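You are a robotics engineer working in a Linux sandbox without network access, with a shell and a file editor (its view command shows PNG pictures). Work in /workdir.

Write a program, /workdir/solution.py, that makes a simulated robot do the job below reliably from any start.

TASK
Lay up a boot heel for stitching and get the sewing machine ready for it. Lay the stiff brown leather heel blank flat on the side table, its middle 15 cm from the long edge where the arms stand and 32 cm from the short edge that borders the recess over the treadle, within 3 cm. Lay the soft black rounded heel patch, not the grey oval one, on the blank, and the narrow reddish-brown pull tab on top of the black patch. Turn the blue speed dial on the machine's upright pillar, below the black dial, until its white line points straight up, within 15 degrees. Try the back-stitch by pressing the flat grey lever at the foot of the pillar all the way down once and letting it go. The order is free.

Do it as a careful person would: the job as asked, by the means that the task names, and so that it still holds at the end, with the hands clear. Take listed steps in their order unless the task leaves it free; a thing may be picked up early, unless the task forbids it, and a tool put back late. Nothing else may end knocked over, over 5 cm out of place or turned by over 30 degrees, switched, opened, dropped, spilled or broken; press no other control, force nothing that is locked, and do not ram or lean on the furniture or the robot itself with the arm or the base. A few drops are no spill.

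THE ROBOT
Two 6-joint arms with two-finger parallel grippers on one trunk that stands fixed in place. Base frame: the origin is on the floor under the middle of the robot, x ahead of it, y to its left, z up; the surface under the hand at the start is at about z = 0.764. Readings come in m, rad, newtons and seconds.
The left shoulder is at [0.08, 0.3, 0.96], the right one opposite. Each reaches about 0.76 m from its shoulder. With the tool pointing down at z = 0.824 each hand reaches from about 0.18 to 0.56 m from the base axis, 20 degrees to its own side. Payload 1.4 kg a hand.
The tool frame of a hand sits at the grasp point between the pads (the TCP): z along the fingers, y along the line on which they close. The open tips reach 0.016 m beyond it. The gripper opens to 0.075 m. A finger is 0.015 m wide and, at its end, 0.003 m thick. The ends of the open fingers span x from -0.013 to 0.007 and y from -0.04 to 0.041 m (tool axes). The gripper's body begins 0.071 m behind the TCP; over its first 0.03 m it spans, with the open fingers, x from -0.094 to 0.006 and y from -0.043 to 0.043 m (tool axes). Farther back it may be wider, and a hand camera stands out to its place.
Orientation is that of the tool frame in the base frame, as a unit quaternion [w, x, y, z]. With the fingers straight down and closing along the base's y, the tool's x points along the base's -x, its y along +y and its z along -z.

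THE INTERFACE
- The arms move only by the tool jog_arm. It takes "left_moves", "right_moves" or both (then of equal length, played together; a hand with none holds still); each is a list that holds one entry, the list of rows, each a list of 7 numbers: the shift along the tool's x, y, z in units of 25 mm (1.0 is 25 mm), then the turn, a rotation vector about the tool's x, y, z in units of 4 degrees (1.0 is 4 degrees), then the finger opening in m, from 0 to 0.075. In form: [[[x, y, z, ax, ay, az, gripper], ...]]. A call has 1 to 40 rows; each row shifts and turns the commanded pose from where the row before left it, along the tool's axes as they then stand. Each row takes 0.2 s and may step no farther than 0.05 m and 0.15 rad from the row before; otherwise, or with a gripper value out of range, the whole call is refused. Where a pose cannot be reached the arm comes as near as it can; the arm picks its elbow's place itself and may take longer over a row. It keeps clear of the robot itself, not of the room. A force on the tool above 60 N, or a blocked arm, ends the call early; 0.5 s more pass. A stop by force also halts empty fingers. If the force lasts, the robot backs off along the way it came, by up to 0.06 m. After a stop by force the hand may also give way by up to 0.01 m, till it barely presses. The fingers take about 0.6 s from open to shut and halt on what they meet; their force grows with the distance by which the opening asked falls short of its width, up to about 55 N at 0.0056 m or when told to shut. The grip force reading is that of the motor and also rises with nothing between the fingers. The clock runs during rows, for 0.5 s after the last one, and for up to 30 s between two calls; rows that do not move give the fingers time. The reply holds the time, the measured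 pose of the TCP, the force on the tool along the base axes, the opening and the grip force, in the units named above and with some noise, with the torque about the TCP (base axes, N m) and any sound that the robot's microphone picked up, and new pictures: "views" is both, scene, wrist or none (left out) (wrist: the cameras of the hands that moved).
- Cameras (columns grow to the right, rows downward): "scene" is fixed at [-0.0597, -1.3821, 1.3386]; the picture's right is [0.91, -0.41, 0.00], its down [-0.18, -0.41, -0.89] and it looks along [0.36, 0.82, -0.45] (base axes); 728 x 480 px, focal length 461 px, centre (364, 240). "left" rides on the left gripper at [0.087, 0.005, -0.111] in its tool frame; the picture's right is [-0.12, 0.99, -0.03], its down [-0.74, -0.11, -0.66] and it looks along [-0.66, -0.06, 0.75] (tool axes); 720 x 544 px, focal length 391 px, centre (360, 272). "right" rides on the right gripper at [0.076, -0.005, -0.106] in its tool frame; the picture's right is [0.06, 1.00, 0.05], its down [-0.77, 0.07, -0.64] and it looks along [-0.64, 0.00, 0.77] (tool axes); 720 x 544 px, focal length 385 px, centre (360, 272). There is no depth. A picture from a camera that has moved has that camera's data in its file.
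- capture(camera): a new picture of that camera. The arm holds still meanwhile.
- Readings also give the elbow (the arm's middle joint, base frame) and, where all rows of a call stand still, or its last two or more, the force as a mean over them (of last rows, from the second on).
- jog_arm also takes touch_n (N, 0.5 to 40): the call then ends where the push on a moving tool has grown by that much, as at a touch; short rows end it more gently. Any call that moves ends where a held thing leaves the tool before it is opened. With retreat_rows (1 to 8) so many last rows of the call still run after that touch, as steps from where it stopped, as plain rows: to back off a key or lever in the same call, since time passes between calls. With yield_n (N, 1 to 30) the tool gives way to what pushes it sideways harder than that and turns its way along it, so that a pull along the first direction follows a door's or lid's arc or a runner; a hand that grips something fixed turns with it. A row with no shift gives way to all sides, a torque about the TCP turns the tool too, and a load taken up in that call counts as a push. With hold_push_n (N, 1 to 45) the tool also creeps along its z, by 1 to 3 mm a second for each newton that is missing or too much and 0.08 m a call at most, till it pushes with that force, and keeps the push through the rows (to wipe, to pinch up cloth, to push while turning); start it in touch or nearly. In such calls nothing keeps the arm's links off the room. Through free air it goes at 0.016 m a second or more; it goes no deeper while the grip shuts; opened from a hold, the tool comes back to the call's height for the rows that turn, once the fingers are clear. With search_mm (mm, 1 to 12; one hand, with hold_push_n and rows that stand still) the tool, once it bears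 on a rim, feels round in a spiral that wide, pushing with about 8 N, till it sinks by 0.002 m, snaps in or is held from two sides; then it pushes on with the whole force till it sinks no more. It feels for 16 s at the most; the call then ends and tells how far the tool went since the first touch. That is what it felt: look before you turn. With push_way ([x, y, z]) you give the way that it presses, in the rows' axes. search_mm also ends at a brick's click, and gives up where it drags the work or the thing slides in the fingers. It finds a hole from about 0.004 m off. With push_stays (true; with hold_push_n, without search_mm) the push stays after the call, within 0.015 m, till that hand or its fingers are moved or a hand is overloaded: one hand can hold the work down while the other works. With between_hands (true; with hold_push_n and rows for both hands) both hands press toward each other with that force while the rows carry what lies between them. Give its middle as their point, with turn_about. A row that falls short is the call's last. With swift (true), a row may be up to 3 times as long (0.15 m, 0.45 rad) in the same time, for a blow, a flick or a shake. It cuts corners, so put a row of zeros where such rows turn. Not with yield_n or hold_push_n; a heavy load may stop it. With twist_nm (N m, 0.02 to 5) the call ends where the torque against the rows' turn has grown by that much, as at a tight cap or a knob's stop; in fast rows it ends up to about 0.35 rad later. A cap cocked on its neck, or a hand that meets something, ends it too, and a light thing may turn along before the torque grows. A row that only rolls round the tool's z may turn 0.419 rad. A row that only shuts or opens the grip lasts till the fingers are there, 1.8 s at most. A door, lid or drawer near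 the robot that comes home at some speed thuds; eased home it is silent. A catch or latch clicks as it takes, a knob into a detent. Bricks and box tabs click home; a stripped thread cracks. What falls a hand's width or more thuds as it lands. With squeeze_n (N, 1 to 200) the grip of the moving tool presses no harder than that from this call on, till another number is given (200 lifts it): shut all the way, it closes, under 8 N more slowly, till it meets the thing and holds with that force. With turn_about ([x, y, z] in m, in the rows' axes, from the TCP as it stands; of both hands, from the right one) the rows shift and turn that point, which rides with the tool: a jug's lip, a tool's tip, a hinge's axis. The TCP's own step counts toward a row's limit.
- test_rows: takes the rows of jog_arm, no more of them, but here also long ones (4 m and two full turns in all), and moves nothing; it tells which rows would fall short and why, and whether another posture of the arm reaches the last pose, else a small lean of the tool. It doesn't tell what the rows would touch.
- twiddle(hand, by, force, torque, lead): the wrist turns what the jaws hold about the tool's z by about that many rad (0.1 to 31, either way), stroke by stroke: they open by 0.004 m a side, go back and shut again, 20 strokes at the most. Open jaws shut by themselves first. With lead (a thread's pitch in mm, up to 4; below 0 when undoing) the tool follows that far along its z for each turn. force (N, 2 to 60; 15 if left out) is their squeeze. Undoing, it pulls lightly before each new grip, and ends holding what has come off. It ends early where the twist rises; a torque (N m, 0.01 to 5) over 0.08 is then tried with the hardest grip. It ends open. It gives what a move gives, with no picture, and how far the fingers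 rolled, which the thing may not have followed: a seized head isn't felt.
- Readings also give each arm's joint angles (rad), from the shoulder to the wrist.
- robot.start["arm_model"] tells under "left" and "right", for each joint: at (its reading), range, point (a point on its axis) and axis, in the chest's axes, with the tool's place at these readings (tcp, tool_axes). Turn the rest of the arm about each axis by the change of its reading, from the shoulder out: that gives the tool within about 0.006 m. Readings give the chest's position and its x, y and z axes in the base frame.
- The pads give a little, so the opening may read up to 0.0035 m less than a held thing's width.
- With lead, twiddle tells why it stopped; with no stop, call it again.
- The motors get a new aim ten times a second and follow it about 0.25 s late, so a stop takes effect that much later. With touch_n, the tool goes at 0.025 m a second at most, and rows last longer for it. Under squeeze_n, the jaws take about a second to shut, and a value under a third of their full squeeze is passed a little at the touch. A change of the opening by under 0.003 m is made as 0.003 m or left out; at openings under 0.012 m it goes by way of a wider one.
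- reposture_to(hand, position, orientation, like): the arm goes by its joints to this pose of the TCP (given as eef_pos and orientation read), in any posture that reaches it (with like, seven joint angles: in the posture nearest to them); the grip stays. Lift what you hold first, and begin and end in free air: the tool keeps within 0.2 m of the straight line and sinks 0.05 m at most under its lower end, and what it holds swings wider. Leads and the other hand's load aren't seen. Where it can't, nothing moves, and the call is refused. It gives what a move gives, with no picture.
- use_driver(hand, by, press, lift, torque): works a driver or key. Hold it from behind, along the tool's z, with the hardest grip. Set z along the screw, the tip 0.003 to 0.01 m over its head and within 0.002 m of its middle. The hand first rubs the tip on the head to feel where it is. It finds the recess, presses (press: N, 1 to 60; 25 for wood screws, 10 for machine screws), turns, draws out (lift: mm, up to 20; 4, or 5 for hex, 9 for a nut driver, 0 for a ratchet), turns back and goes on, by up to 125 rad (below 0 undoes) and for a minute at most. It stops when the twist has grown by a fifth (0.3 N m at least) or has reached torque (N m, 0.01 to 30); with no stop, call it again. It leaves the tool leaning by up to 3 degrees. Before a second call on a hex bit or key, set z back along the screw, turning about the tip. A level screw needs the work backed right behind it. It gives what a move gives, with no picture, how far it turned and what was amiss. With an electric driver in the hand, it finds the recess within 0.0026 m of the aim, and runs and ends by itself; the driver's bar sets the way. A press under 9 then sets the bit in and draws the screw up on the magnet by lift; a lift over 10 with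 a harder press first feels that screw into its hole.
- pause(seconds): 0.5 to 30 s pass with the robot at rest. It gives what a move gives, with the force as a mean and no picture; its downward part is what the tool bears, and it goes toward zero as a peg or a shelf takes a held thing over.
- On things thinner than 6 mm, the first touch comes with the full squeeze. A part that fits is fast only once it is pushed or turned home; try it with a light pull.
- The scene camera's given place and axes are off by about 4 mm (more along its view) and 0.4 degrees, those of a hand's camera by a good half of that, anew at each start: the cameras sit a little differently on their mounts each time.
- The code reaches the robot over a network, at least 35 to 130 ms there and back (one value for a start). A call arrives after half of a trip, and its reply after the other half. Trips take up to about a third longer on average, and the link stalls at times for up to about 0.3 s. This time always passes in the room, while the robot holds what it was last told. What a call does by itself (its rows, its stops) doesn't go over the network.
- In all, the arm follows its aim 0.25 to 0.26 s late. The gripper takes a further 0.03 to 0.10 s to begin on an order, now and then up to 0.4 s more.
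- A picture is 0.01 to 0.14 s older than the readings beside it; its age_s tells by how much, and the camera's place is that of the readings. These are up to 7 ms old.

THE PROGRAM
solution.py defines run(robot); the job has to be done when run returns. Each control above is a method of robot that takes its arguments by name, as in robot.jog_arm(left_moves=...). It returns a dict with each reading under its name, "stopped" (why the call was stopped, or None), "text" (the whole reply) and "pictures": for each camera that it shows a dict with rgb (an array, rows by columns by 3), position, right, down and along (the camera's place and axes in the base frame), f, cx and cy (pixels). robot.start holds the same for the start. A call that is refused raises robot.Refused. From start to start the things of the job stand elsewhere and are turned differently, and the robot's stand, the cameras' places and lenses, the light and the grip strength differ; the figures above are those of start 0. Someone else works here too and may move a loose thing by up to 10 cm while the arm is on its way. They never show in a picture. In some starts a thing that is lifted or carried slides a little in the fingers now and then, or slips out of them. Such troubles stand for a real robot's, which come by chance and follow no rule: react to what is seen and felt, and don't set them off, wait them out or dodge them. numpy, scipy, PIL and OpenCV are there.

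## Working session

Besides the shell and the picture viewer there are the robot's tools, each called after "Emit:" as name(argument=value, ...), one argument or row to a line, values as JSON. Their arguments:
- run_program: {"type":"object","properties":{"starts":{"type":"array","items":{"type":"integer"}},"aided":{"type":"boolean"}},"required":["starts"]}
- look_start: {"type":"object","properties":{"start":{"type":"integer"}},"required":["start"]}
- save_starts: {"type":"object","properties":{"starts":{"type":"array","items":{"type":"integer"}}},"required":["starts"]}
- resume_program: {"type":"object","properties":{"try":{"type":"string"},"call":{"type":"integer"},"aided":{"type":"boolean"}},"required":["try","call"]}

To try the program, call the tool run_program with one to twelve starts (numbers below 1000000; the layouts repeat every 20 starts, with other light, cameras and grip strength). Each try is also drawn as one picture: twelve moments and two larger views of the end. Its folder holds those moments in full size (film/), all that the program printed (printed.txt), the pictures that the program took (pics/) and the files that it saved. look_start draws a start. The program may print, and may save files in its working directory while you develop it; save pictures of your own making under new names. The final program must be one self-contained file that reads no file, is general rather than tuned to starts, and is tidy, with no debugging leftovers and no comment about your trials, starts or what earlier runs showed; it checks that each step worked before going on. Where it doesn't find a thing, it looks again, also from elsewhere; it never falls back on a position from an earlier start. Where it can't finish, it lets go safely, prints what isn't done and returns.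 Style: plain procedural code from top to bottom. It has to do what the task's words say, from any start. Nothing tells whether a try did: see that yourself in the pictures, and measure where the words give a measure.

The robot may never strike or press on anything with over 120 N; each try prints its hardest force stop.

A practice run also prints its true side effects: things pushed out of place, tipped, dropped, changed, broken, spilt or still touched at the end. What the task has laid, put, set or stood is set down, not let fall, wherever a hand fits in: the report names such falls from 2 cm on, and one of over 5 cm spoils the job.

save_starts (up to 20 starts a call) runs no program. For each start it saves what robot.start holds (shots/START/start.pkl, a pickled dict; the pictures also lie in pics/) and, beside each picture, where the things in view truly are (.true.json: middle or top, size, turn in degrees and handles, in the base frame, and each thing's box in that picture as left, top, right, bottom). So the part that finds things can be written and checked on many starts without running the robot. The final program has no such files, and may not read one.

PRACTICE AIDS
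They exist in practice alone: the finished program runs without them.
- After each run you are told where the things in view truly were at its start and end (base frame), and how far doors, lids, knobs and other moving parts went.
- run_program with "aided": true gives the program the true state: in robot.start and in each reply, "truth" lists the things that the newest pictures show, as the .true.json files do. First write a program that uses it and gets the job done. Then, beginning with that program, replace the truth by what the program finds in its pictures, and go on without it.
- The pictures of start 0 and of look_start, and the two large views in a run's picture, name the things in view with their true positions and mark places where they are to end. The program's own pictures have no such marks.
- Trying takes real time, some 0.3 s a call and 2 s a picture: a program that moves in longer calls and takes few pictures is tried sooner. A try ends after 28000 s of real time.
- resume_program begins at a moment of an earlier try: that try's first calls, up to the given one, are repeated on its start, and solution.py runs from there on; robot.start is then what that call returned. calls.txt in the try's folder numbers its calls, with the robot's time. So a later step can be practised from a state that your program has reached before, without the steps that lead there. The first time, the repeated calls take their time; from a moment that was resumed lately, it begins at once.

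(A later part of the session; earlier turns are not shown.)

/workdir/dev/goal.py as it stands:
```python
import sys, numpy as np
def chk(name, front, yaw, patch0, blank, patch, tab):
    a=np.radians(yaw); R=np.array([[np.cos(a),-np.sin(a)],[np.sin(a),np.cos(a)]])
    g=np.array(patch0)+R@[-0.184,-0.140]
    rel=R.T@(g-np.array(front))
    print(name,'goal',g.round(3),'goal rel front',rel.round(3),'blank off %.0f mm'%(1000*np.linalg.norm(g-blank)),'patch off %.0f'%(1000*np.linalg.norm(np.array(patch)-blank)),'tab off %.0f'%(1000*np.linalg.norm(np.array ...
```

Emit:
run_program(
  starts=[411,412,418,419,404,415],
)

```text
start 411: the program ran to its end; ended at 244 s after 125 calls; force stops 0; side effects: none; picture: runs/018_start411/film.png
truly, at the start (base frame, m): speed dial middle [0.64, 0.156, 0.934], turned to 55.0 degrees (shut -60.0, open 60.0); reverse lever middle [0.603, 0.211, 0.836], turned to -0.0 degrees (shut 0.0, open 14.0); flat heel counter blank middle [0.378, -0.133, 0.761], turned 2.0 degrees; front of the side table top [0.363, -0.571, 0.759], turned -88.0 degrees; black heel patch middle [0.545, -0.023, 0.76], its own corners [[0.5, 0.005, 0.76], [0.503, -0.054, 0.76], [0.589, -0.043, 0.76], [0.587, 0.001, 0.76]], 100% lying open; brown pull tab middle [0.564, -0.232, 0.76], its own corners [[0.501, -0.221, 0.76], [0.502, -0.248, 0.76], [0.627, -0.243, 0.76], [0.625, -0.216, 0.76]], 100% lying open; grey toe patch middle [0.333, -0.452, 0.76], its own corners [[0.286, -0.425, 0.76], [0.295, -0.491, 0.76], [0.378, -0.469, 0.76], [0.372, -0.424, 0.76]], 100% lying open; stitch length dial middle [0.637, 0.186, 1.019], turned to 0.0 degrees (shut -60.0, open 60.0); boot buckle middle [0.71, -0.408, 0.821], turned -51.0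 degrees; winder spindle middle [0.701, -0.161, 0.82], turned to 0.0 degrees (shut 0.0, open 360.0); hook cover middle [0.669, 0.51, 0.924], turned to -0.0 degrees (shut 0.0, open 120.0); green winder key middle [0.686, -0.102, 0.818], slid to -0.0 (shut 0.0, open 0.002); power switch middle [0.623, 0.143, 1.121], turned to 12.0 degrees (shut -12.0, open 12.0); knee lifter middle [0.584, 0.272, 0.559], turned to -0.0 degrees (shut 0.0, open 14.0); spare boot upper middle [0.775, -0.44, 0.786], its own corners [[0.519, -0.403, 0.764], [0.538, -0.651, 0.76], [1.031, -0.486, 0.76], [0.896, -0.288, 0.759]], 93% lying open; boot buckle middle [0.788, -0.355, 0.824], turned -67.0 degrees
truly, at the end (base frame, m): speed dial middle [0.64, 0.156, 0.934], turned to 1.1 degrees (shut -60.0, open 60.0); reverse lever middle [0.603, 0.211, 0.836], turned to -0.0 degrees (shut 0.0, open 14.0); flat heel counter blank middle [0.364, -0.169, 0.761], turned 2.0 degrees; front of the side table top [0.363, -0.571, 0.759], turned -88.0 degrees; black heel patch middle [0.365, -0.168, 0.764], its own corners [[0.32, -0.14, 0.764], [0.323, -0.2, 0.764], [0.409, -0.187, 0.764], [0.407, -0.144, 0.764]], 100% lying open; brown pull tab middle [0.365, -0.168, 0.766], its own corners [[0.302, -0.158, 0.765], [0.303, -0.185, 0.765], [0.428, -0.179, 0.765], [0.427, -0.152, 0.765]], 100% lying open; grey toe patch middle [0.333, -0.452, 0.76], its own corners [[0.286, -0.425, 0.76], [0.295, -0.491, 0.76], [0.378, -0.469, 0.76], [0.372, -0.424, 0.76]], 100% lying open; hook cover middle [0.669, 0.51, 0.924], turned to -0.0 degrees (shut 0.0, open 120.0); stitch length dial middle [0.637, 0.186, 1.019], turned to 0.0 degrees (shut -60.0, open 60.0); boot buckle middle [0.71, -0.408, 0.821],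 turned -51.0 degrees; boot upper at the machine middle [0.628, 0.653, 0.777], its own corners [[0.394, 0.697, 0.704], [0.401, 0.446, 0.718], [0.882, 0.601, 0.763], [0.75, 0.802, 0.759]], 93% lying open; power switch middle [0.623, 0.143, 1.121], turned to 12.0 degrees (shut -12.0, open 12.0); black buckle strap middle [0.614, -0.711, 0.76], its own corners [[0.533, -0.7, 0.76], [0.534, -0.728, 0.76], [0.695, -0.72, 0.76], [0.694, -0.694, 0.76]], 100% lying open
truly, parts that move: speed dial turns from -60 (shut) to 60 (open) degrees: 55 at the start, 1.1 to 55 on the way, 1.1 at the end; reverse lever turns from 0 (shut) to 14 (open) degrees: -0 at the start, -0 to 14 on the way, -0 at the end; stitch length dial turns from -60 (shut) to 60 (open) degrees: 0 at the start, 0 to 0 on the way, 0 at the end; winder spindle turns from 0 (shut) to 360 (open) degrees: 0 at the start, 0 to 0 on the way, 0 at the end; hook cover turns from 0 (shut) to 120 (open) degrees: -0 at the start, -0 to -0 on the way, -0 at the end; green winder key slides from 0 (shut) to 2 (open) mm: -0 at the start, -0 to -0 on the way, -0 at the end; power switch turns from -12 (shut) to 12 (open) degrees: 12 at the start, 12 to 12 on the way, 12 at the end; knee lifter turns from 0 (shut) to 14 (open) degrees: -0 at the start, -0 to -0 on the way, -0 at the end
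All done.

start 412: the program ran to its end; ended at 232 s after 122 calls; force stops 0; side effects: none; picture: runs/018_start412/film.png
truly, at the start (base frame, m): speed dial middle [0.611, 0.092, 0.942], turned to 55.0 degrees (shut -60.0, open 60.0); reverse lever middle [0.577, 0.149, 0.844], turned to -0.0 degrees (shut 0.0, open 14.0); flat heel counter blank middle [0.324, -0.189, 0.769], turned 0.0 degrees; front of the side table top [0.299, -0.621, 0.767], turned -90.0 degrees; black heel patch middle [0.508, -0.083, 0.768], its own corners [[0.465, -0.053, 0.768], [0.464, -0.112, 0.768], [0.551, -0.105, 0.768], [0.551, -0.061, 0.768]], 100% lying open; brown pull tab middle [0.517, -0.293, 0.768], its own corners [[0.454, -0.279, 0.768], [0.454, -0.306, 0.768], [0.579, -0.307, 0.768], [0.579, -0.28, 0.768]], 100% lying open; grey toe patch middle [0.275, -0.501, 0.768], its own corners [[0.23, -0.471, 0.768], [0.235, -0.538, 0.768], [0.32, -0.52, 0.768], [0.316, -0.475, 0.768]], 100% lying open; winder spindle middle [0.657, -0.229, 0.828], turned to 0.0 degrees (shut 0.0, open 360.0); thread tension nut middle [0.595, 0.421, 1.063], turned to 0.0 degrees (shut -90.0, open 90.0); stitch length dial middle [0.611, 0.122, 1.027], turned to 0.0 degrees (shut -60.0, open 60.0); boot buckle middle [0.654, -0.475, 0.829], turned -54.0 degrees; red bobbin middle [0.612, -0.093, 0.776], turned -104.0 degrees; blue pre-tension knob middle [0.593, 0.375, 1.135], turned to 0.0 degrees (shut -90.0, open 90.0); white bobbin middle [0.652, -0.103, 0.776], turned -104.0 degrees; grey bobbin middle [0.621, -0.056, 0.776], turned -104.0 degrees; red bobbin dish middle [0.641, -0.061, 0.774], turned -104.0 degrees
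truly, at the end (base frame, m): speed dial middle [0.611, 0.092, 0.942], turned to 1.3 degrees (shut -60.0, open 60.0); reverse lever middle [0.577, 0.149, 0.844], turned to -0.0 degrees (shut 0.0, open 14.0); flat heel counter blank middle [0.329, -0.218, 0.769], turned 0.0 degrees; front of the side table top [0.299, -0.621, 0.767], turned -90.0 degrees; black heel patch middle [0.328, -0.219, 0.772], its own corners [[0.284, -0.19, 0.772], [0.285, -0.25, 0.772], [0.371, -0.241, 0.772], [0.371, -0.197, 0.772]], 100% lying open; brown pull tab middle [0.331, -0.22, 0.774], its own corners [[0.268, -0.207, 0.774], [0.268, -0.234, 0.774], [0.393, -0.234, 0.773], [0.393, -0.207, 0.773]], 100% lying open; grey toe patch middle [0.275, -0.501, 0.768], its own corners [[0.23, -0.471, 0.768], [0.235, -0.538, 0.768], [0.32, -0.52, 0.768], [0.316, -0.475, 0.768]], 100% lying open; thread tension nut middle [0.595, 0.421, 1.063], turned to 0.0 degrees (shut -90.0, open 90.0); blue pre-tension knob middle [0.593, 0.375, 1.135], turned to 0.0 degrees (shut -90.0, open 90.0); boot buckle middle [0.558, 0.625, 0.818], turned -56.0 degrees; boot buckle middle [0.654, -0.475, 0.829], turned -54.0 degrees; boot upper at the machine middle [0.624, 0.588, 0.785], its own corners [[0.393, 0.644, 0.712], [0.388, 0.392, 0.726], [0.875, 0.525, 0.772], [0.753, 0.732, 0.768]], 93% lying open; spare boot upper middle [0.718, -0.51, 0.795], its own corners [[0.464, -0.461, 0.772], [0.471, -0.709, 0.768], [0.971, -0.569, 0.768], [0.846, -0.365, 0.768]], 93% lying open; stitch length dial middle [0.611, 0.122, 1.027], turned to 0.0 degrees (shut -60.0, open 60.0); boot buckle middle [0.734, -0.426, 0.832], turned -70.0 degrees; black buckle strap middle [0.543, -0.773, 0.768], its own corners [[0.463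, -0.758, 0.768], [0.463, -0.787, 0.768], [0.624, -0.786, 0.768], [0.624, -0.761, 0.768]], 100% lying open
truly, parts that move: speed dial turns from -60 (shut) to 60 (open) degrees: 55 at the start, 1.3 to 55 on the way, 1.3 at the end; reverse lever turns from 0 (shut) to 14 (open) degrees: -0 at the start, -0 to 14 on the way, -0 at the end; winder spindle turns from 0 (shut) to 360 (open) degrees: 0 at the start, 0 to 0 on the way, 0 at the end; thread tension nut turns from -90 (shut) to 90 (open) degrees: 0 at the start, 0 to 0 on the way, 0 at the end; stitch length dial turns from -60 (shut) to 60 (open) degrees: 0 at the start, 0 to 0 on the way, 0 at the end; blue pre-tension knob turns from -90 (shut) to 90 (open) degrees: 0 at the start, 0 to 0 on the way, 0 at the end; green winder key slides from 0 (shut) to 2 (open) mm: -0 at the start, -0 to -0 on the way, -0 at the end; power switch turns from -12 (shut) to 12 (open) degrees: 12 at the start, 12 to 12 on the way, 12 at the end
All done.

start 418: the program ran to its end; ended at 232 s after 120 calls; force stops 0; side effects: none; picture: runs/018_start418/film.png
truly, at the start (base frame, m): speed dial middle [0.627, 0.059, 0.934], turned to 55.0 degrees (shut -60.0, open 60.0); reverse lever middle [0.597, 0.119, 0.836], turned to -0.0 degrees (shut 0.0, open 14.0); flat heel counter blank middle [0.262, -0.078, 0.761], turned -5.0 degrees; front of the side table top [0.257, -0.625, 0.759], turned -95.0 degrees; black heel patch middle [0.509, -0.106, 0.76], its own corners [[0.469, -0.072, 0.76], [0.464, -0.131, 0.76], [0.551, -0.131, 0.76], [0.554, -0.088, 0.76]], 100% lying open; brown pull tab middle [0.501, -0.316, 0.76], its own corners [[0.439, -0.297, 0.76], [0.437, -0.324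, 0.76], [0.562, -0.335, 0.76], [0.564, -0.308, 0.76]], 100% lying open; winder spindle middle [0.646, -0.264, 0.82], turned to 0.0 degrees (shut 0.0, open 360.0); green winder key middle [0.639, -0.203, 0.818], slid to -0.0 (shut 0.0, open 0.002); grey toe patch middle [0.243, -0.503, 0.76], its own corners [[0.2, -0.47, 0.76], [0.2, -0.537, 0.76], [0.285, -0.526, 0.76], [0.285, -0.481, 0.76]], 100% lying open; red bobbin middle [0.618, -0.13, 0.768], turned -110.0 degrees; thread tension nut middle [0.637, 0.389, 1.055], turned to 0.0 degrees (shut -90.0, open 90.0); boot buckle middle [0.623, -0.509, 0.821], turned -59.0 degrees; hook cover middle [0.702, 0.406, 0.924], turned to -0.0 degrees (shut 0.0, open 120.0); white bobbin middle [0.658, -0.144, 0.768], turned -110.0 degrees; grey bobbin middle [0.631, -0.094, 0.768], turned -110.0 degrees; stitch length dial middle [0.629, 0.089, 1.019], turned to 0.0 degrees (shut -60.0, open 60.0)
truly, at the end (base frame, m): speed dial middle [0.627, 0.059, 0.934], turned to -1.7 degrees (shut -60.0, open 60.0); reverse lever middle [0.597, 0.119, 0.836], turned to -0.0 degrees (shut 0.0, open 14.0); flat heel counter blank middle [0.315, -0.226, 0.761], turned -6.0 degrees; front of the side table top [0.257, -0.625, 0.759], turned -95.0 degrees; black heel patch middle [0.313, -0.226, 0.764], its own corners [[0.273, -0.193, 0.764], [0.267, -0.252, 0.764], [0.354, -0.253, 0.764], [0.358, -0.209, 0.764]], 100% lying open; brown pull tab middle [0.312, -0.227, 0.766], its own corners [[0.251, -0.207, 0.766], [0.248, -0.234, 0.766], [0.372, -0.247, 0.766], [0.375, -0.22, 0.766]], 100% lying open; grey toe patch middle [0.243, -0.503, 0.76], its own corners [[0.2, -0.47, 0.76], [0.2, -0.537, 0.76], [0.285, -0.526, 0.76],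 [0.285, -0.481, 0.76]], 100% lying open; thread tension nut middle [0.637, 0.389, 1.055], turned to 0.0 degrees (shut -90.0, open 90.0); boot buckle middle [0.623, -0.509, 0.821], turned -59.0 degrees; boot buckle middle [0.618, 0.595, 0.81], turned -61.0 degrees; hook cover middle [0.702, 0.406, 0.924], turned to -0.0 degrees (shut 0.0, open 120.0); spare boot upper middle [0.683, -0.549, 0.787], its own corners [[0.434, -0.479, 0.764], [0.421, -0.727, 0.76], [0.93, -0.629, 0.76], [0.823, -0.415, 0.76]], 93% lying open; boot upper at the machine middle [0.68, 0.553, 0.777], its own corners [[0.455, 0.628, 0.704], [0.429, 0.378, 0.718], [0.926, 0.469, 0.764], [0.821, 0.685, 0.76]], 93% lying open; boot buckle middle [0.706, -0.467, 0.824], turned -75.0 degrees
truly, parts that move: speed dial turns from -60 (shut) to 60 (open) degrees: 55 at the start, -1.7 to 55 on the way, -1.7 at the end; reverse lever turns from 0 (shut) to 14 (open) degrees: -0 at the start, -0 to 14 on the way, -0 at the end; winder spindle turns from 0 (shut) to 360 (open) degrees: 0 at the start, 0 to 0 on the way, 0 at the end; green winder key slides from 0 (shut) to 2 (open) mm: -0 at the start, -0 to -0 on the way, -0 at the end; thread tension nut turns from -90 (shut) to 90 (open) degrees: 0 at the start, 0 to 0 on the way, 0 at the end; hook cover turns from 0 (shut) to 120 (open) degrees: -0 at the start, -0 to -0 on the way, -0 at the end; stitch length dial turns from -60 (shut) to 60 (open) degrees: 0 at the start, 0 to 0 on the way, 0 at the end; power switch turns from -12 (shut) to 12 (open) degrees: 12 at the start, 12 to 12 on the way, 12 at the end
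All done.

start 419: the program ran to its end; ended at 235 s after 125 calls; force stops 0; side effects: none; picture: runs/018_start419/film.png
truly, at the start (base frame, m): speed dial middle [0.663, 0.073, 0.935], turned to 55.0 degrees (shut -60.0, open 60.0); reverse lever middle [0.631, 0.131, 0.837], turned to -0.0 degrees (shut 0.0, open 14.0); flat heel counter blank middle [0.357, -0.042, 0.762], turned -2.0 degrees; front of the side table top [0.328, -0.629, 0.76], turned -92.0 degrees; black heel patch middle [0.554, -0.098, 0.761], its own corners [[0.512, -0.066, 0.761], [0.51, -0.126, 0.761], [0.597, -0.121, 0.761], [0.598, -0.078, 0.761]], 100% lying open; brown pull tab middle [0.556, -0.308, 0.761], its own corners [[0.494, -0.292, 0.761], [0.493, -0.319, 0.761], [0.618, -0.324, 0.761], [0.619, -0.297, 0.761]], 100% lying open; grey toe patch middle [0.308, -0.508, 0.761], its own corners [[0.264, -0.477, 0.761], [0.267, -0.544, 0.761], [0.352, -0.529, 0.761], [0.35, -0.484, 0.761]], 100% lying open; winder spindle middle [0.699, -0.248, 0.822], turned to 0.0 degrees (shut 0.0, open 360.0); green winder key middle [0.689, -0.188, 0.819], slid to -0.0 (shut 0.0, open 0.002); boot buckle middle [0.688, -0.494, 0.822], turned -56.0 degrees; stitch length dial middle [0.663, 0.103, 1.02], turned to 0.0 degrees (shut -60.0, open 60.0); grey bobbin middle [0.694, -0.085, 0.769], turned -92.0 degrees; boot buckle middle [0.627, 0.608, 0.811], turned -58.0 degrees; boot upper at the machine middle [0.692, 0.569, 0.778], its own corners [[0.463, 0.632, 0.706], [0.449, 0.381, 0.719], [0.941, 0.497, 0.765], [0.826, 0.708, 0.761]], 93% lying open; red bobbin dish middle [0.715, -0.086, 0.767], turned -92.0 degrees; boot buckle middle [0.769, -0.448,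 0.826], turned -72.0 degrees
truly, at the end (base frame, m): speed dial middle [0.663, 0.073, 0.935], turned to -0.0 degrees (shut -60.0, open 60.0); reverse lever middle [0.631, 0.131, 0.837], turned to -0.0 degrees (shut 0.0, open 14.0); flat heel counter blank middle [0.369, -0.228, 0.762], turned -2.0 degrees; front of the side table top [0.328, -0.629, 0.76], turned -92.0 degrees; black heel patch middle [0.37, -0.228, 0.767], its own corners [[0.327, -0.199, 0.765], [0.328, -0.258, 0.765], [0.414, -0.249, 0.769], [0.414, -0.206, 0.767]], 100% lying open; brown pull tab middle [0.369, -0.228, 0.77], its own corners [[0.307, -0.214, 0.766], [0.307, -0.241, 0.767], [0.432, -0.241, 0.774], [0.432, -0.214, 0.771]], 100% lying open; grey toe patch middle [0.308, -0.508, 0.761], its own corners [[0.264, -0.477, 0.761], [0.267, -0.544, 0.761], [0.352, -0.529, 0.761], [0.35, -0.484, 0.761]], 100% lying open; boot buckle middle [0.627, 0.608, 0.811], turned -58.0 degrees; boot buckle middle [0.688, -0.494, 0.822], turned -56.0 degrees; boot upper at the machine middle [0.692, 0.569, 0.778], its own corners [[0.463, 0.632, 0.706], [0.449, 0.381, 0.719], [0.941, 0.497, 0.765], [0.826, 0.708, 0.761]], 93% lying open; winder spindle middle [0.699, -0.248, 0.822], turned to 0.0 degrees (shut 0.0, open 360.0); spare boot upper middle [0.75, -0.532, 0.788], its own corners [[0.498, -0.474, 0.765], [0.497, -0.723, 0.761], [1.001, -0.599, 0.761], [0.883, -0.391, 0.761]], 93% lying open
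truly, parts that move: speed dial turns from -60 (shut) to 60 (open) degrees: 55 at the start, -0 to 55 on the way, -0 at the end; reverse lever turns from 0 (shut) to 14 (open) degrees: -0 at the start, -0 to 14 on the way, -0 at the end; winder spindle turns from 0 (shut) to 360 (open) degrees: 0 at the start, 0 to 0 on the way, 0 at the end; green winder key slides from 0 (shut) to 2 (open) mm: -0 at the start, -0 to -0 on the way, -0 at the end; stitch length dial turns from -60 (shut) to 60 (open) degrees: 0 at the start, 0 to 0 on the way, 0 at the end; power switch turns from -12 (shut) to 12 (open) degrees: 12 at the start, 12 to 12 on the way, 12 at the end; handwheel turns from 0 (shut) to 360 (open) degrees: 0 at the start, 0 to 0 on the way, 0 at the end; hook cover turns from 0 (shut) to 120 (open) degrees: -0 at the start, -0 to -0 on the way, -0 at the end
All done.

start 404: the program ran to its end; ended at 300 s after 144 calls; force stops 0; side effects: none; picture: runs/018_start404/film.png
truly, at the start (base frame, m): speed dial middle [0.584, 0.178, 0.938], turned to 55.0 degrees (shut -60.0, open 60.0); reverse lever middle [0.549, 0.234, 0.84], turned to -0.0 degrees (shut 0.0, open 14.0); flat heel counter blank middle [0.441, 0.075, 0.765], turned 0.0 degrees; front of the side table top [0.281, -0.539, 0.763], turned -90.0 degrees; black heel patch middle [0.483, 0.002, 0.764], its own corners [[0.439, 0.031, 0.764], [0.44, -0.028, 0.764], [0.526, -0.02, 0.764], [0.526, 0.024, 0.764]], 100% lying open; brown pull tab middle [0.494, -0.208, 0.764], its own corners [[0.432, -0.195, 0.764], [0.432, -0.222, 0.764], [0.557, -0.221, 0.764], [0.557, -0.194, 0.764]], 100% lying open; grey toe patch middle [0.256, -0.42, 0.764], its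 own corners [[0.21, -0.391, 0.764], [0.216, -0.457, 0.764], [0.3, -0.438, 0.764], [0.296, -0.393, 0.764]], 100% lying open; stitch length dial middle [0.583, 0.208, 1.023], turned to 0.0 degrees (shut -60.0, open 60.0); boot buckle middle [0.634, -0.388, 0.825], turned -53.0 degrees; winder spindle middle [0.634, -0.142, 0.824], turned to 0.0 degrees (shut 0.0, open 360.0); spare boot upper middle [0.698, -0.423, 0.791], its own corners [[0.443, -0.377, 0.768], [0.454, -0.625, 0.764], [0.952, -0.478, 0.764], [0.825, -0.276, 0.764]], 93% lying open; green winder key middle [0.621, -0.082, 0.822], slid to -0.0 (shut 0.0, open 0.002); boot buckle middle [0.714, -0.339, 0.829], turned -69.0 degrees; power switch middle [0.567, 0.164, 1.126], turned to 12.0 degrees (shut -12.0, open 12.0); black bobbin middle [0.587, 0.069, 0.772], turned -89.0 degrees; hook cover middle [0.625, 0.53, 0.928], turned to -0.0 degrees (shut 0.0, open 120.0)
truly, at the end (base frame, m): speed dial middle [0.584, 0.178, 0.938], turned to 0.2 degrees (shut -60.0, open 60.0); reverse lever middle [0.549, 0.234, 0.84], turned to -0.0 degrees (shut 0.0, open 14.0); flat heel counter blank middle [0.288, -0.135, 0.765], turned 0.0 degrees; front of the side table top [0.281, -0.539, 0.763], turned -90.0 degrees; black heel patch middle [0.287, -0.136, 0.768], its own corners [[0.244, -0.106, 0.768], [0.244, -0.165, 0.768], [0.33, -0.158, 0.768], [0.331, -0.114, 0.768]], 100% lying open; brown pull tab middle [0.285, -0.138, 0.77], its own corners [[0.223, -0.124, 0.77], [0.223, -0.151, 0.77], [0.348, -0.153, 0.77], [0.348, -0.126, 0.77]], 100% lying open; grey toe patch middle [0.256, -0.42, 0.764], its own corners [[0.21, -0.391, 0.764], [0.216, -0.457, 0.764], [0.3, -0.438, 0.764], [0.296, -0.393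, 0.764]], 100% lying open; thread tension nut middle [0.563, 0.507, 1.06], turned to 0.0 degrees (shut -90.0, open 90.0); blue pre-tension knob middle [0.562, 0.46, 1.131], turned to 0.0 degrees (shut -90.0, open 90.0); hook cover middle [0.625, 0.53, 0.928], turned to -0.0 degrees (shut 0.0, open 120.0); roller foot middle [0.614, 0.583, 0.959], turned to -0.0 degrees (shut 0.0, open 360.0); presser bar middle [0.619, 0.577, 0.989], slid to -0.0 (shut 0.0, open 0.012); boot buckle middle [0.634, -0.388, 0.825], turned -53.0 degrees; stitch length dial middle [0.583, 0.208, 1.023], turned to 0.0 degrees (shut -60.0, open 60.0); boot buckle middle [0.524, 0.71, 0.814], turned -55.0 degrees; black buckle strap middle [0.527, -0.688, 0.764], its own corners [[0.447, -0.674, 0.764], [0.447, -0.703, 0.764], [0.608, -0.7, 0.764], [0.608, -0.674, 0.764]], 100% lying open
truly, parts that move: speed dial turns from -60 (shut) to 60 (open) degrees: 55 at the start, 0.2 to 55 on the way, 0.2 at the end; reverse lever turns from 0 (shut) to 14 (open) degrees: -0 at the start, -0 to 14 on the way, -0 at the end; stitch length dial turns from -60 (shut) to 60 (open) degrees: 0 at the start, 0 to 0 on the way, 0 at the end; winder spindle turns from 0 (shut) to 360 (open) degrees: 0 at the start, 0 to 0 on the way, 0 at the end; green winder key slides from 0 (shut) to 2 (open) mm: -0 at the start, -0 to -0 on the way, -0 at the end; power switch turns from -12 (shut) to 12 (open) degrees: 12 at the start, 12 to 12 on the way, 12 at the end; hook cover turns from 0 (shut) to 120 (open) degrees: -0 at the start, -0 to -0 on the way, -0 at the end; blue pre-tension knob turns from -90 (shut) to 90 (open) degrees: 0 at the start, 0 to 0 on the way, 0 at the end
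All done.

start 415: the program ran to its end; ended at 283 s after 147 calls; force stops 0; side effects: none; picture: runs/018_start415/film.png
truly, at the start (base frame, m): speed dial middle [0.587, 0.142, 0.938], turned to 55.0 degrees (shut -60.0, open 60.0); reverse lever middle [0.558, 0.201, 0.84], turned to -0.0 degrees (shut 0.0, open 14.0); flat heel counter blank middle [0.262, 0.038, 0.765], turned -5.0 degrees; front of the side table top [0.218, -0.543, 0.763], turned -95.0 degrees; black heel patch middle [0.47, -0.023, 0.764], its own corners [[0.429, 0.01, 0.764], [0.424, -0.049, 0.764], [0.511, -0.049, 0.764], [0.515, -0.005, 0.764]], 100% lying open; brown pull tab middle [0.461, -0.233, 0.764], its own corners [[0.4, -0.214, 0.764], [0.398, -0.241, 0.764], [0.522, -0.252, 0.764], [0.524, -0.225, 0.764]], 100% lying open; boot buckle middle [0.583, -0.426, 0.825], turned -59.0 degrees; grey toe patch middle [0.203, -0.421, 0.764], its own corners [[0.161, -0.388, 0.764], [0.161, -0.454, 0.764], [0.246, -0.444, 0.764], [0.246, -0.399, 0.764]], 100% lying open; stitch length dial middle [0.589, 0.172, 1.023], turned to 0.0 degrees (shut -60.0, open 60.0); boot buckle middle [0.667, -0.384, 0.829], turned -75.0 degrees; spare boot upper middle [0.643, -0.467, 0.791], its own corners [[0.394, -0.397, 0.768], [0.381, -0.645, 0.764], [0.891, -0.546, 0.764], [0.783, -0.332, 0.764]], 93% lying open; red bobbin middle [0.594, -0.059, 0.772], turned -100.0 degrees; white bobbin middle [0.635, -0.066, 0.772], turned -100.0 degrees; knee lifter middle [0.547, 0.264, 0.563], turned to -0.0 degrees (shut 0.0, open 14.0); grey bobbin middle [0.6, -0.021, 0.772], turned -100.0 degrees; black bobbin middle [0.607, 0.016, 0.772], turned -100.0 degrees
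truly, at the end (base frame, m): speed dial middle [0.587, 0.142, 0.938], turned to -2.4 degrees (shut -60.0, open 60.0); reverse lever middle [0.558, 0.201, 0.84], turned to -0.0 degrees (shut 0.0, open 14.0); flat heel counter blank middle [0.269, -0.145, 0.765], turned -6.0 degrees; front of the side table top [0.218, -0.543, 0.763], turned -95.0 degrees; black heel patch middle [0.269, -0.148, 0.768], its own corners [[0.229, -0.114, 0.768], [0.223, -0.174, 0.768], [0.31, -0.174, 0.768], [0.314, -0.131, 0.768]], 100% lying open; brown pull tab middle [0.271, -0.152, 0.77], its own corners [[0.21, -0.132, 0.77], [0.207, -0.158, 0.77], [0.331, -0.171, 0.769], [0.334, -0.145, 0.769]], 100% lying open; grey toe patch middle [0.203, -0.421, 0.764], its own corners [[0.161, -0.388, 0.764], [0.161, -0.454, 0.764], [0.246, -0.444, 0.764], [0.246, -0.399, 0.764]], 100% lying open; boot buckle middle [0.583, -0.426, 0.825], turned -59.0 degrees; spare boot upper middle [0.643, -0.467, 0.791], its own corners [[0.394, -0.397, 0.768], [0.381, -0.645, 0.764], [0.891, -0.546, 0.764], [0.783, -0.332, 0.764]], 93% lying open; boot buckle middle [0.667, -0.384, 0.829], turned -75.0 degrees; black buckle strap middle [0.448, -0.714, 0.764], its own corners [[0.369, -0.693, 0.764], [0.367, -0.721, 0.764], [0.527, -0.734, 0.764], [0.53, -0.708, 0.764]], 100% lying open; stitch length dial middle [0.589, 0.172, 1.023], turned to 0.0 degrees (shut -60.0, open 60.0); boot buckle middle [0.578, 0.678, 0.814], turned -61.0 degrees; boot upper at the machine middle [0.64, 0.636, 0.781], its own corners [[0.415, 0.71, 0.709], [0.389, 0.46, 0.722], [0.886, 0.552, 0.768], [0.781, 0.768, 0.764]], 93% lying open; tan test scrap middle [0.41, -0.801, 0.764], its own corners [[0.372, -0.756, 0.764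], [0.358, -0.828, 0.764], [0.45, -0.841, 0.764], [0.462, -0.779, 0.764]], 100% lying open; nail brush middle [0.609, -0.733, 0.78], turned -47.0 degrees
truly, parts that move: speed dial turns from -60 (shut) to 60 (open) degrees: 55 at the start, -2.4 to 55 on the way, -2.4 at the end; reverse lever turns from 0 (shut) to 14 (open) degrees: -0 at the start, -0 to 11.7 on the way, -0 at the end; stitch length dial turns from -60 (shut) to 60 (open) degrees: 0 at the start, 0 to 0 on the way, 0 at the end; knee lifter turns from 0 (shut) to 14 (open) degrees: -0 at the start, -0 to -0 on the way, -0 at the end; winder spindle turns from 0 (shut) to 360 (open) degrees: 0 at the start, 0 to 0 on the way, 0 at the end; green winder key slides from 0 (shut) to 2 (open) mm: -0 at the start, -0 to -0 on the way, -0 at the end; handwheel turns from 0 (shut) to 360 (open) degrees: 0 at the start, 0 to 0 on the way, 0 at the end; hook cover turns from 0 (shut) to 120 (open) degrees: -0 at the start, -0 to -0 on the way, -0 at the end
All done.
```

```bash
cd /workdir && python3 - <<'EOF'
exec(open('/workdir/dev/goal.py').read())
chk(411,(.363,-.571),2,(.545,-.023),(.364,-.169),(.365,-.168),(.365,-.168))
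chk(412,(.299,-.621),0,(.508,-.083),(.329,-.218),(.328,-.219),(.331,-.22))
chk(418,(.257,-.625),-5,(.509,-.106),(.315,-.226),(.313,-.226),(.312,-.227))
chk(419,(.328,-.629),-2,(.554,-.098),(.369,-.228),(.37,-.228),(.369,-.228))
chk(404,(.281,-.539),0,(.483,.002),(.288,-.135),(.287,-.136),(.285,-.138))
chk(415,(.218,-.543),-5,(.47,-.023),(.269,-.145),(.269,-.148),(.271,-.152))
EOF
for s in 411 412 418 419 404 415; do echo $s $(ls runs/018_start$s/pics | grep png | tail -n +13| tr '\n' ' '); awk '{printf "%s", ($4=="capture"?"C":($4=="jog_arm"?".":"R"))} END{print ""}' runs/018_start$s/calls.txt; done; cat -n runs/018_start415/calls.txt | sed -n 38,85p; grep -n "def press_home" -A 55 src/30_job.py; cat src/05_dbg.py; cat dev/lv.py
```

```text
411 goal [ 0.366 -0.169] goal rel front [0.017 0.401] blank off 2 mm patch off 1 tab off 0
412 goal [ 0.324 -0.223] goal rel front [0.025 0.398] blank off 7 mm patch off 1 tab off 3
418 goal [ 0.313 -0.229] goal rel front [0.022 0.399] blank off 4 mm patch off 2 tab off 1
419 goal [ 0.365 -0.231] goal rel front [0.023 0.399] blank off 5 mm patch off 1 tab off 1
404 goal [ 0.299 -0.138] goal rel front [0.018 0.401] blank off 11 mm patch off 1 tab off 3
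415 goal [ 0.274 -0.146] goal rel front [0.022 0.4  ] blank off 6 mm patch off 3 tab off 4
411 027_left.png 030_left.png 032_left.png 035_left.png 037_left.png 040_left.png 042_left.png 053_left.png 055_left.png 095_right.png 109_right.png 111_right.png 120_right.png 132_right.png 135_right.png 144_right.png 153_right.png
..C.C.C.C.C.C.C.C.C..C.C.C.C.C.C.C.......C.C..............................C...........C.C......C.........C.C.......C.......C.
412 026_left.png 029_left.png 031_left.png 034_left.png 036_left.png 039_left.png 041_left.png 052_left.png 054_left.png 090_right.png 105_right.png 107_right.png 116_right.png 128_right.png 130_right.png 140_right.png 149_right.png
..C.C.C.C.C.C.C.C.C..C.C.C.C.C.C.C.......C.C...........................C...........C.C......C.........C.C.......C.......C.
418 026_left.png 029_left.png 031_left.png 034_left.png 036_left.png 039_left.png 041_left.png 052_left.png 054_left.png 088_right.png 103_right.png 105_right.png 114_right.png 126_right.png 129_right.png 137_right.png 146_right.png
..C.C.C.C.C.C.C.C.C..C.C.C.C.C.C.C.......C.C..........................C...........C.C......C.........C.C......C.......C.
419 027_left.png 030_left.png 032_left.png 035_left.png 037_left.png 040_left.png 042_left.png 053_left.png 056_left.png 088_right.png 090_right.png 092_right.png 108_right.png 110_right.png 120_right.png 132_right.png 134_right.png 144_right.png 153_right.png
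..C.C.C.C.C.C.C.C.C..C.C.C.C.C.C.C.......C.C........................C.C.C............C.C.......C.........C.C.......C.......C.
404 027_left.png 030_left.png 032_left.png 035_left.png 037_left.png 040_left.png 042_left.png 053_left.png 055_left.png 091_left.png 108_right.png 110_right.png 131_right.png 133_right.png 143_right.png 155_right.png 157_right.png 166_right.png 175_right.png
..C.C.C.C.C.C.C.C.C..C.C.C.C.C.C.C.......C.C............................C............C.C................C.C.......C.........C.C.......C.......C.
415 027_left.png 030_left.png 032_left.png 035_left.png 037_left.png 040_left.png 042_left.png 053_left.png 055_left.png 098_right.png 114_right.png 116_right.png 136_right.png 138_right.png 147_right.png 158_right.png 160_right.png 169_right.png 177_right.png
..C.C.C.C.C.C.C.C.C..C.C.C.C.C.C.C.......C.C.............................RR...C............C.C...............C.C......C.........C.C......C.......C.
    38	38 70.2 s jog_arm
    39	39 72.2 s jog_arm
    40	40 73.6 s jog_arm
    41	41 75.8 s jog_arm
    42	42 75.9 s capture
    43	43 78.7 s jog_arm
    44	44 78.8 s capture
    45	45 84.5 s jog_arm
    46	46 86.5 s jog_arm
    47	47 88.5 s jog_arm
    48	48 89.8 s jog_arm
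    49	49 91.0 s jog_arm
    50	50 92.2 s jog_arm
    51	51 93.4 s jog_arm
    52	52 94.6 s jog_arm
    53	53 95.8 s jog_arm
    54	54 97.0 s jog_arm
    55	55 98.2 s jog_arm
    56	56 99.5 s jog_arm
    57	57 100.7 s jog_arm
    58	58 101.9 s jog_arm
    59	59 103.1 s jog_arm
    60	60 104.3 s jog_arm
    61	61 105.5 s jog_arm
    62	62 106.7 s jog_arm
    63	63 107.9 s jog_arm
    64	64 109.1 s jog_arm
    65	65 110.3 s jog_arm
    66	66 111.5 s jog_arm
    67	67 112.7 s jog_arm
    68	68 114.0 s jog_arm
    69	69 115.2 s jog_arm
    70	70 116.4 s jog_arm
    71	71 118.1 s jog_arm
    72	72 120.9 s jog_arm
    73	73 122.5 s jog_arm
    74	74 123.3 s reposture_to
    75	75 124.1 s reposture_to
    76	76 126.3 s jog_arm
    77	77 129.0 s jog_arm
    78	78 135.2 s jog_arm
    79	79 135.3 s capture
    80	80 137.3 s jog_arm
    81	81 139.6 s jog_arm
    82	82 140.8 s jog_arm
    83	83 142.0 s jog_arm
    84	84 144.5 s jog_arm
    85	85 146.5 s jog_arm
81:def press_home(arm, touch, axes):
82-    """Press down from a touch, harder and harder, until the lever is at its stop. Returns whether it got there."""
83-    travels, enough = [], np.inf
84-    for push in LEVER_PUSHES:
85-        sounds = arm["sounds"]
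86-        try:
87-            sink(arm, touch[:2], axes, push, touch[2] - LEVER_TRAVEL - 0.014 - 0.0006 * push)
88-        except Trouble:
89-            return arm["stopped"] and max(travels + [touch[2] - tool(arm)[0][2]]) > 0.8 * LEVER_TRAVEL
90-        travels.append(touch[2] - tool(arm)[0][2])
91-        say('lever push', push, 'travel %.1f' % (travels[-1] * 1000), (tool(arm)[0] - touch)[:2] * 1000, arm['reply']['left_force'])  #DBG
92-        if travels[-1] > 0.8 * LEVER_TRAVEL:
93-            # The lever's spring gives way to 10 N more; its stop does not, and is often heard as well.
94-            give = travels[-1] - np.interp(push - 10, LEVER_PUSHES[:len(travels)], travels, left=0.0)
95-            if give < 0.007 or push >= enough:
96-                return True
97-            if arm["sounds"] > sounds:
98-                enough = push + 4
99-    return travels[-1] > LEVER_TRAVEL
100-
101-
102-def try_lever(arm, table):
103-    """Press the back-stitch lever's free end down to its stop with shut fingers, and let it come up again."""
104-    if table.get("lever tried"):
105-        return
106-    frame, axes = turn(UP * table["yaw"]), aim(table["yaw"], 0.65)
107-    face = table["dial"] if "dial" in table else sight_dial(arm, table)[0]
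108-    around = face + frame @ LEVER_FROM_DIAL
109-    for shift in ([-0.02, 0.0, 0.06], [-0.05, -0.03, 0.07], [-0.05, 0.02, 0.07]):
110-        move(arm, around + frame @ shift, axes)
111-        mark = find_lever(look(arm), around)
112-        if mark is None:
113-            continue
114-        touch = np.r_[(mark - axes[:, 2] * FINGERTIP[2])[:2], mark[2] + TIP_DROP]
115-        fingers(arm, 0.0)
116-        move(arm, touch + 0.012 * UP, axes, 0.01)
117-        move(arm, touch - 0.004 * UP, axes, 0.005)
118-        table["lever tried"] = press_home(arm, touch, axes)
119-        move(arm, touch + 0.04 * UP, axes, 0.008)
120-        fingers(arm, WIDE)
121-        resync(arm)
122-        if table["lever tried"]:
123-            move(arm, around + frame @ [-0.13, -0.05, 0.1], axes)
124-            return
125-    raise Trouble("the back-stitch lever could not be pressed all the way down")
126-
127-
128-# ---------------------------------------------------------------- laying up the heel
129-
130-def leans(xy):
131-    """Leans of the tool, the best for this spot first: tips in near the arms, tips out far from them."""
132-    best = np.clip(3 * (xy[0] - 0.36), -0.45, 0.4)
133-    return sorted(np.radians(range(-27, 37, 3)), key=lambda lean: abs(lean - best))
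134-
135-
136-def look_down(arm, table, xy, distance):
import pickle, time
np.set_printoptions(precision=4, suppress=True, linewidth=200)
LOG = []
OUT = []
TRUE = {}
def say(*a):
    OUT.append(' '.join(str(x) for x in a)); open('out.txt', 'a').write(OUT[-1] + '\n')
def note(arm, r, tag=''):
    for t in r.get('truth') or []: TRUE[t['name']] = t
    r2 = dict(r); r2['pictures'] = {c: dict(p, rgb=cv2.imencode('.png', p['rgb'])[1]) for c, p in r.get('pictures', {}).items()}
    LOG.append((tag, arm and arm['name'], r2, arm and np.r_[arm['offset'], arm['mount shift']]))
    pickle.dump(LOG[-1], open('log.pkl', 'ab'))
    extra = [l for l in r['text'].split('\n') if l and not l.startswith(('time', 'left_', 'right_', 'chest', 'pictures', 'taken')) and 'joints allow' not in l and 'stops so far' not in l]
    if extra or r.get('stopped'): say('   !!', len(LOG) - 1, *extra)
def truth(name):
    return next(t for n, t in TRUE.items() if name in n)
def tell(name):
    try: t = truth(name)
    except StopIteration: return
    say('   true', name, *[f'{k}={t[k]}' for k in ('centre', 'yaw', 'tilt', 'now', 'top_z', 'lies_open') if k in t])
def against(name, spot):
    try: t = truth({'heel blank': 'blank', 'black patch': 'black heel'}.get(name, name))
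    except StopIteration: return ''
    return f"err {((spot['xy'] - t['centre'][:2]) * 1000).round(1)} {t.get('yaw', '')}"
def show(tag, arm, p=None, R=None):
    P, Q = tool(arm); r = arm['reply']; h = arm['name']
    say(f"#{len(LOG) - 1} {tag} p={P}", '' if p is None else f"dp={((P - p) * 1000).round(1)}", '' if R is None else f"dr={np.degrees(rotvec(R.T @ Q)).round(1)}",
        f"F={np.round(r.get(h + '_mean force', r[h + '_force']), 1)} gap={r[h + '_finger_gap']} gf={r[h + '_grip_force']}")
ARM={'left': {'at': [-0.00489, 0.46338, 0.0, 1.62647, 1.04336, 1.56486, -0.00541], 'range': [[-2.58309, 3.01942], [-1.53589, 2.05949], [0.0, 0.0], [0.03491, 3.05433], [-1.53589, 1.53589], [0.03491, 3.10669], [-2.05949, 2.05949]], 'point': [[0.06, 0.3, -0.0409], [0.08, 0.3001, 0.0], [0.08, 0.3001, 0.0], [0.198, 0.3006, 0.2362], [0.4405, 0.3018, 0.1667], [0.4806, 0.302, 0.0931], [0.4414, 0.3016, 0.0574]], 'axis': [[0.0, 0.0, -1.0], [-0.0048, 1.0, 0.0], [0.0, 0.0, 0.0], [-0.0048, 1.0, 0.0], [-0.0048, 1.0, 0.0], [1.0, 0.0048, 0.0085], [-0.0085, 0.006, 0.9999]], 'slides': [False, False, False, False, False, False, False], 'tcp': [0.3985, 0.3009, -0.0739], 'tool_axes': [[-1.0, 0.0005, -0.0085], [0.0006, 1.0, -0.006], [0.0085, -0.006, -0.9999]]}, 'right': {'at': [-0.00367, 0.46722, 0.0, 1.62822, 1.04179, 1.5783, -0.00279], 'range': [[-2.58309, 3.01942], [-1.53589, 2.05949], [0.0, 0.0], [0.03491, 3.05433], [-1.53589, 1.53589], [0.03491, 3.10669], [-2.05949, 2.05949]], 'point': [[0.06, -0.3, -0.0409], [0.08, -0.3, 0.0], [0.08, -0.3, 0.0], [0.1989, -0.3005, 0.2357], [0.441, -0.3014, 0.1649], [0.4808, -0.3016, 0.0911], [0.4415, -0.3017, 0.0556]], 'axis': [[0.0, 0.0, 1.0], [0.0037, 1.0, 0.0], [0.0, 0.0, 0.0], [0.0037, 1.0, 0.0], [0.0037, 1.0, 0.0], [-1.0, 0.0037, -0.0044], [0.0044, -0.0075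, -1.0]], 'slides': [False, False, False, False, False, False, False], 'tcp': [0.3981, -0.3026, -0.0755], 'tool_axes': [[-1.0, 0.001, -0.0044], [0.001, 1.0, -0.0075], [0.0044, -0.0075, -1.0]]}}
exec(open('/workdir/dev/ds.py').read())
run,a,b=sys.argv[1],int(sys.argv[2]),int(sys.argv[3])
L=lg.load(run);rb=Rb();rb.start=L[0][2];A={n:make_arm(rb,n) for n in('left','right')}
for i in range(a,b):
    tag,n,r,off=L[i]
    if tag=='look': continue
    arm=A[n];set_zero_errors(arm,off[:6]);arm['joints']=np.array(r[n+'_joint angles'])[JOINTS]
    p,R=tool(arm);tip=p+R[:,2]*0.016
    print(i,n[0],r['time'],(tip*1000).round(1),'lean %.1f'%np.degrees(np.arccos(-R[2,2])),r[n+'_force'],r[n+'_wrist_torque'],r[n+'_finger_gap'],r.get('heard',''),arm['joints'])
```

```bash
cd /workdir && cp solution.py dev/solution_018.py && python3 - <<'EOF'
import cv2, numpy as np
d='runs/018_start419/pics/'
ims=[cv2.resize(cv2.imread(d+f'{n:03d}_right.png'),(480,363)) for n in (88,90,92,108,110,120,132,144,153)]
cv2.imwrite('/tmp/m.png',np.vstack([np.hstack(ims[i:i+3]) for i in (0,3,6)]))
EOF
python3 dev/build.py; cat dev/build.py; cat dev/s.sh
```

```text
1031 lines
import sys,re,dis,builtins
final=len(sys.argv)>1 and sys.argv[1]=='final'
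parts=['00_head','02_const']+([] if final else ['05_dbg'])+['10_arm','20_see','22_find','24_machine','30_job']
s=''.join(open(f'/workdir/src/{p}.py').read() for p in parts)
if final: s=''.join(l for l in s.splitlines(True) if not l.rstrip().endswith('#DBG'))
else: s+=''.join(open(f).read() for f in sys.argv[1:])
code=compile(s,'solution.py','exec')
g={};exec(code,g)
used=set()
def walk(c):
    for i in dis.get_instructions(c):
        if i.opname in('LOAD_GLOBAL','LOAD_NAME'):
            used.add(i.argval)
            if i.argval not in g and not hasattr(builtins,i.argval): print('UNDEFINED',i.argval,'in',c.co_name)
    for k in c.co_consts:
        if hasattr(k,'co_code'): walk(k)
walk(code)
if final: print('unused:',[k for k in g if k not in used and not k.startswith('__') and k!='run'], 'long lines:',[i+1 for i,l in enumerate(s.splitlines()) if len(l)>120])
open('/workdir/solution.py','w').write(s);print(len(s.splitlines()),'lines')
#!/bin/bash
# short summary of runs
for r in "$@"; do echo "### $r"; grep -E "calibrate|corner|lever push|heard|TROUBLE|==|found|!!|touch|resync|^dial|out of reach" $r/out.txt | sed -E 's/found (heel |black |pull )//; s/\[ *[-0-9. ]+\] (-?[0-9.]+) level/\1 lv/; s/[][]//g; s/ +/ /g; s/([ =-])0\./\1./g; s/^calibrate ([0-9, ]+) worst ([0-9.]+).*/cal \1 w\2/; s/^lever push ([0-9]+) travel ([-0-9.]+).* ([-0-9.]+)$/L\1:\2(\3N)/; s/^dial.*angle ([-0-9.]+).*/D\1/; s/ vs seen.*//; s/ fit / /' | sed -E "s/ lv [-0-9.]+//; s/^#[0-9]+ resync.*/resync/; s/; the commanded.*//; s/.*view out of reach.*/vor/; s/^lever push ([0-9.]+) travel ([-0-9.]+).*/L\1:\2/" | tr '\n' ';' | sed 's/;==/\n==/g'; echo; done
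```

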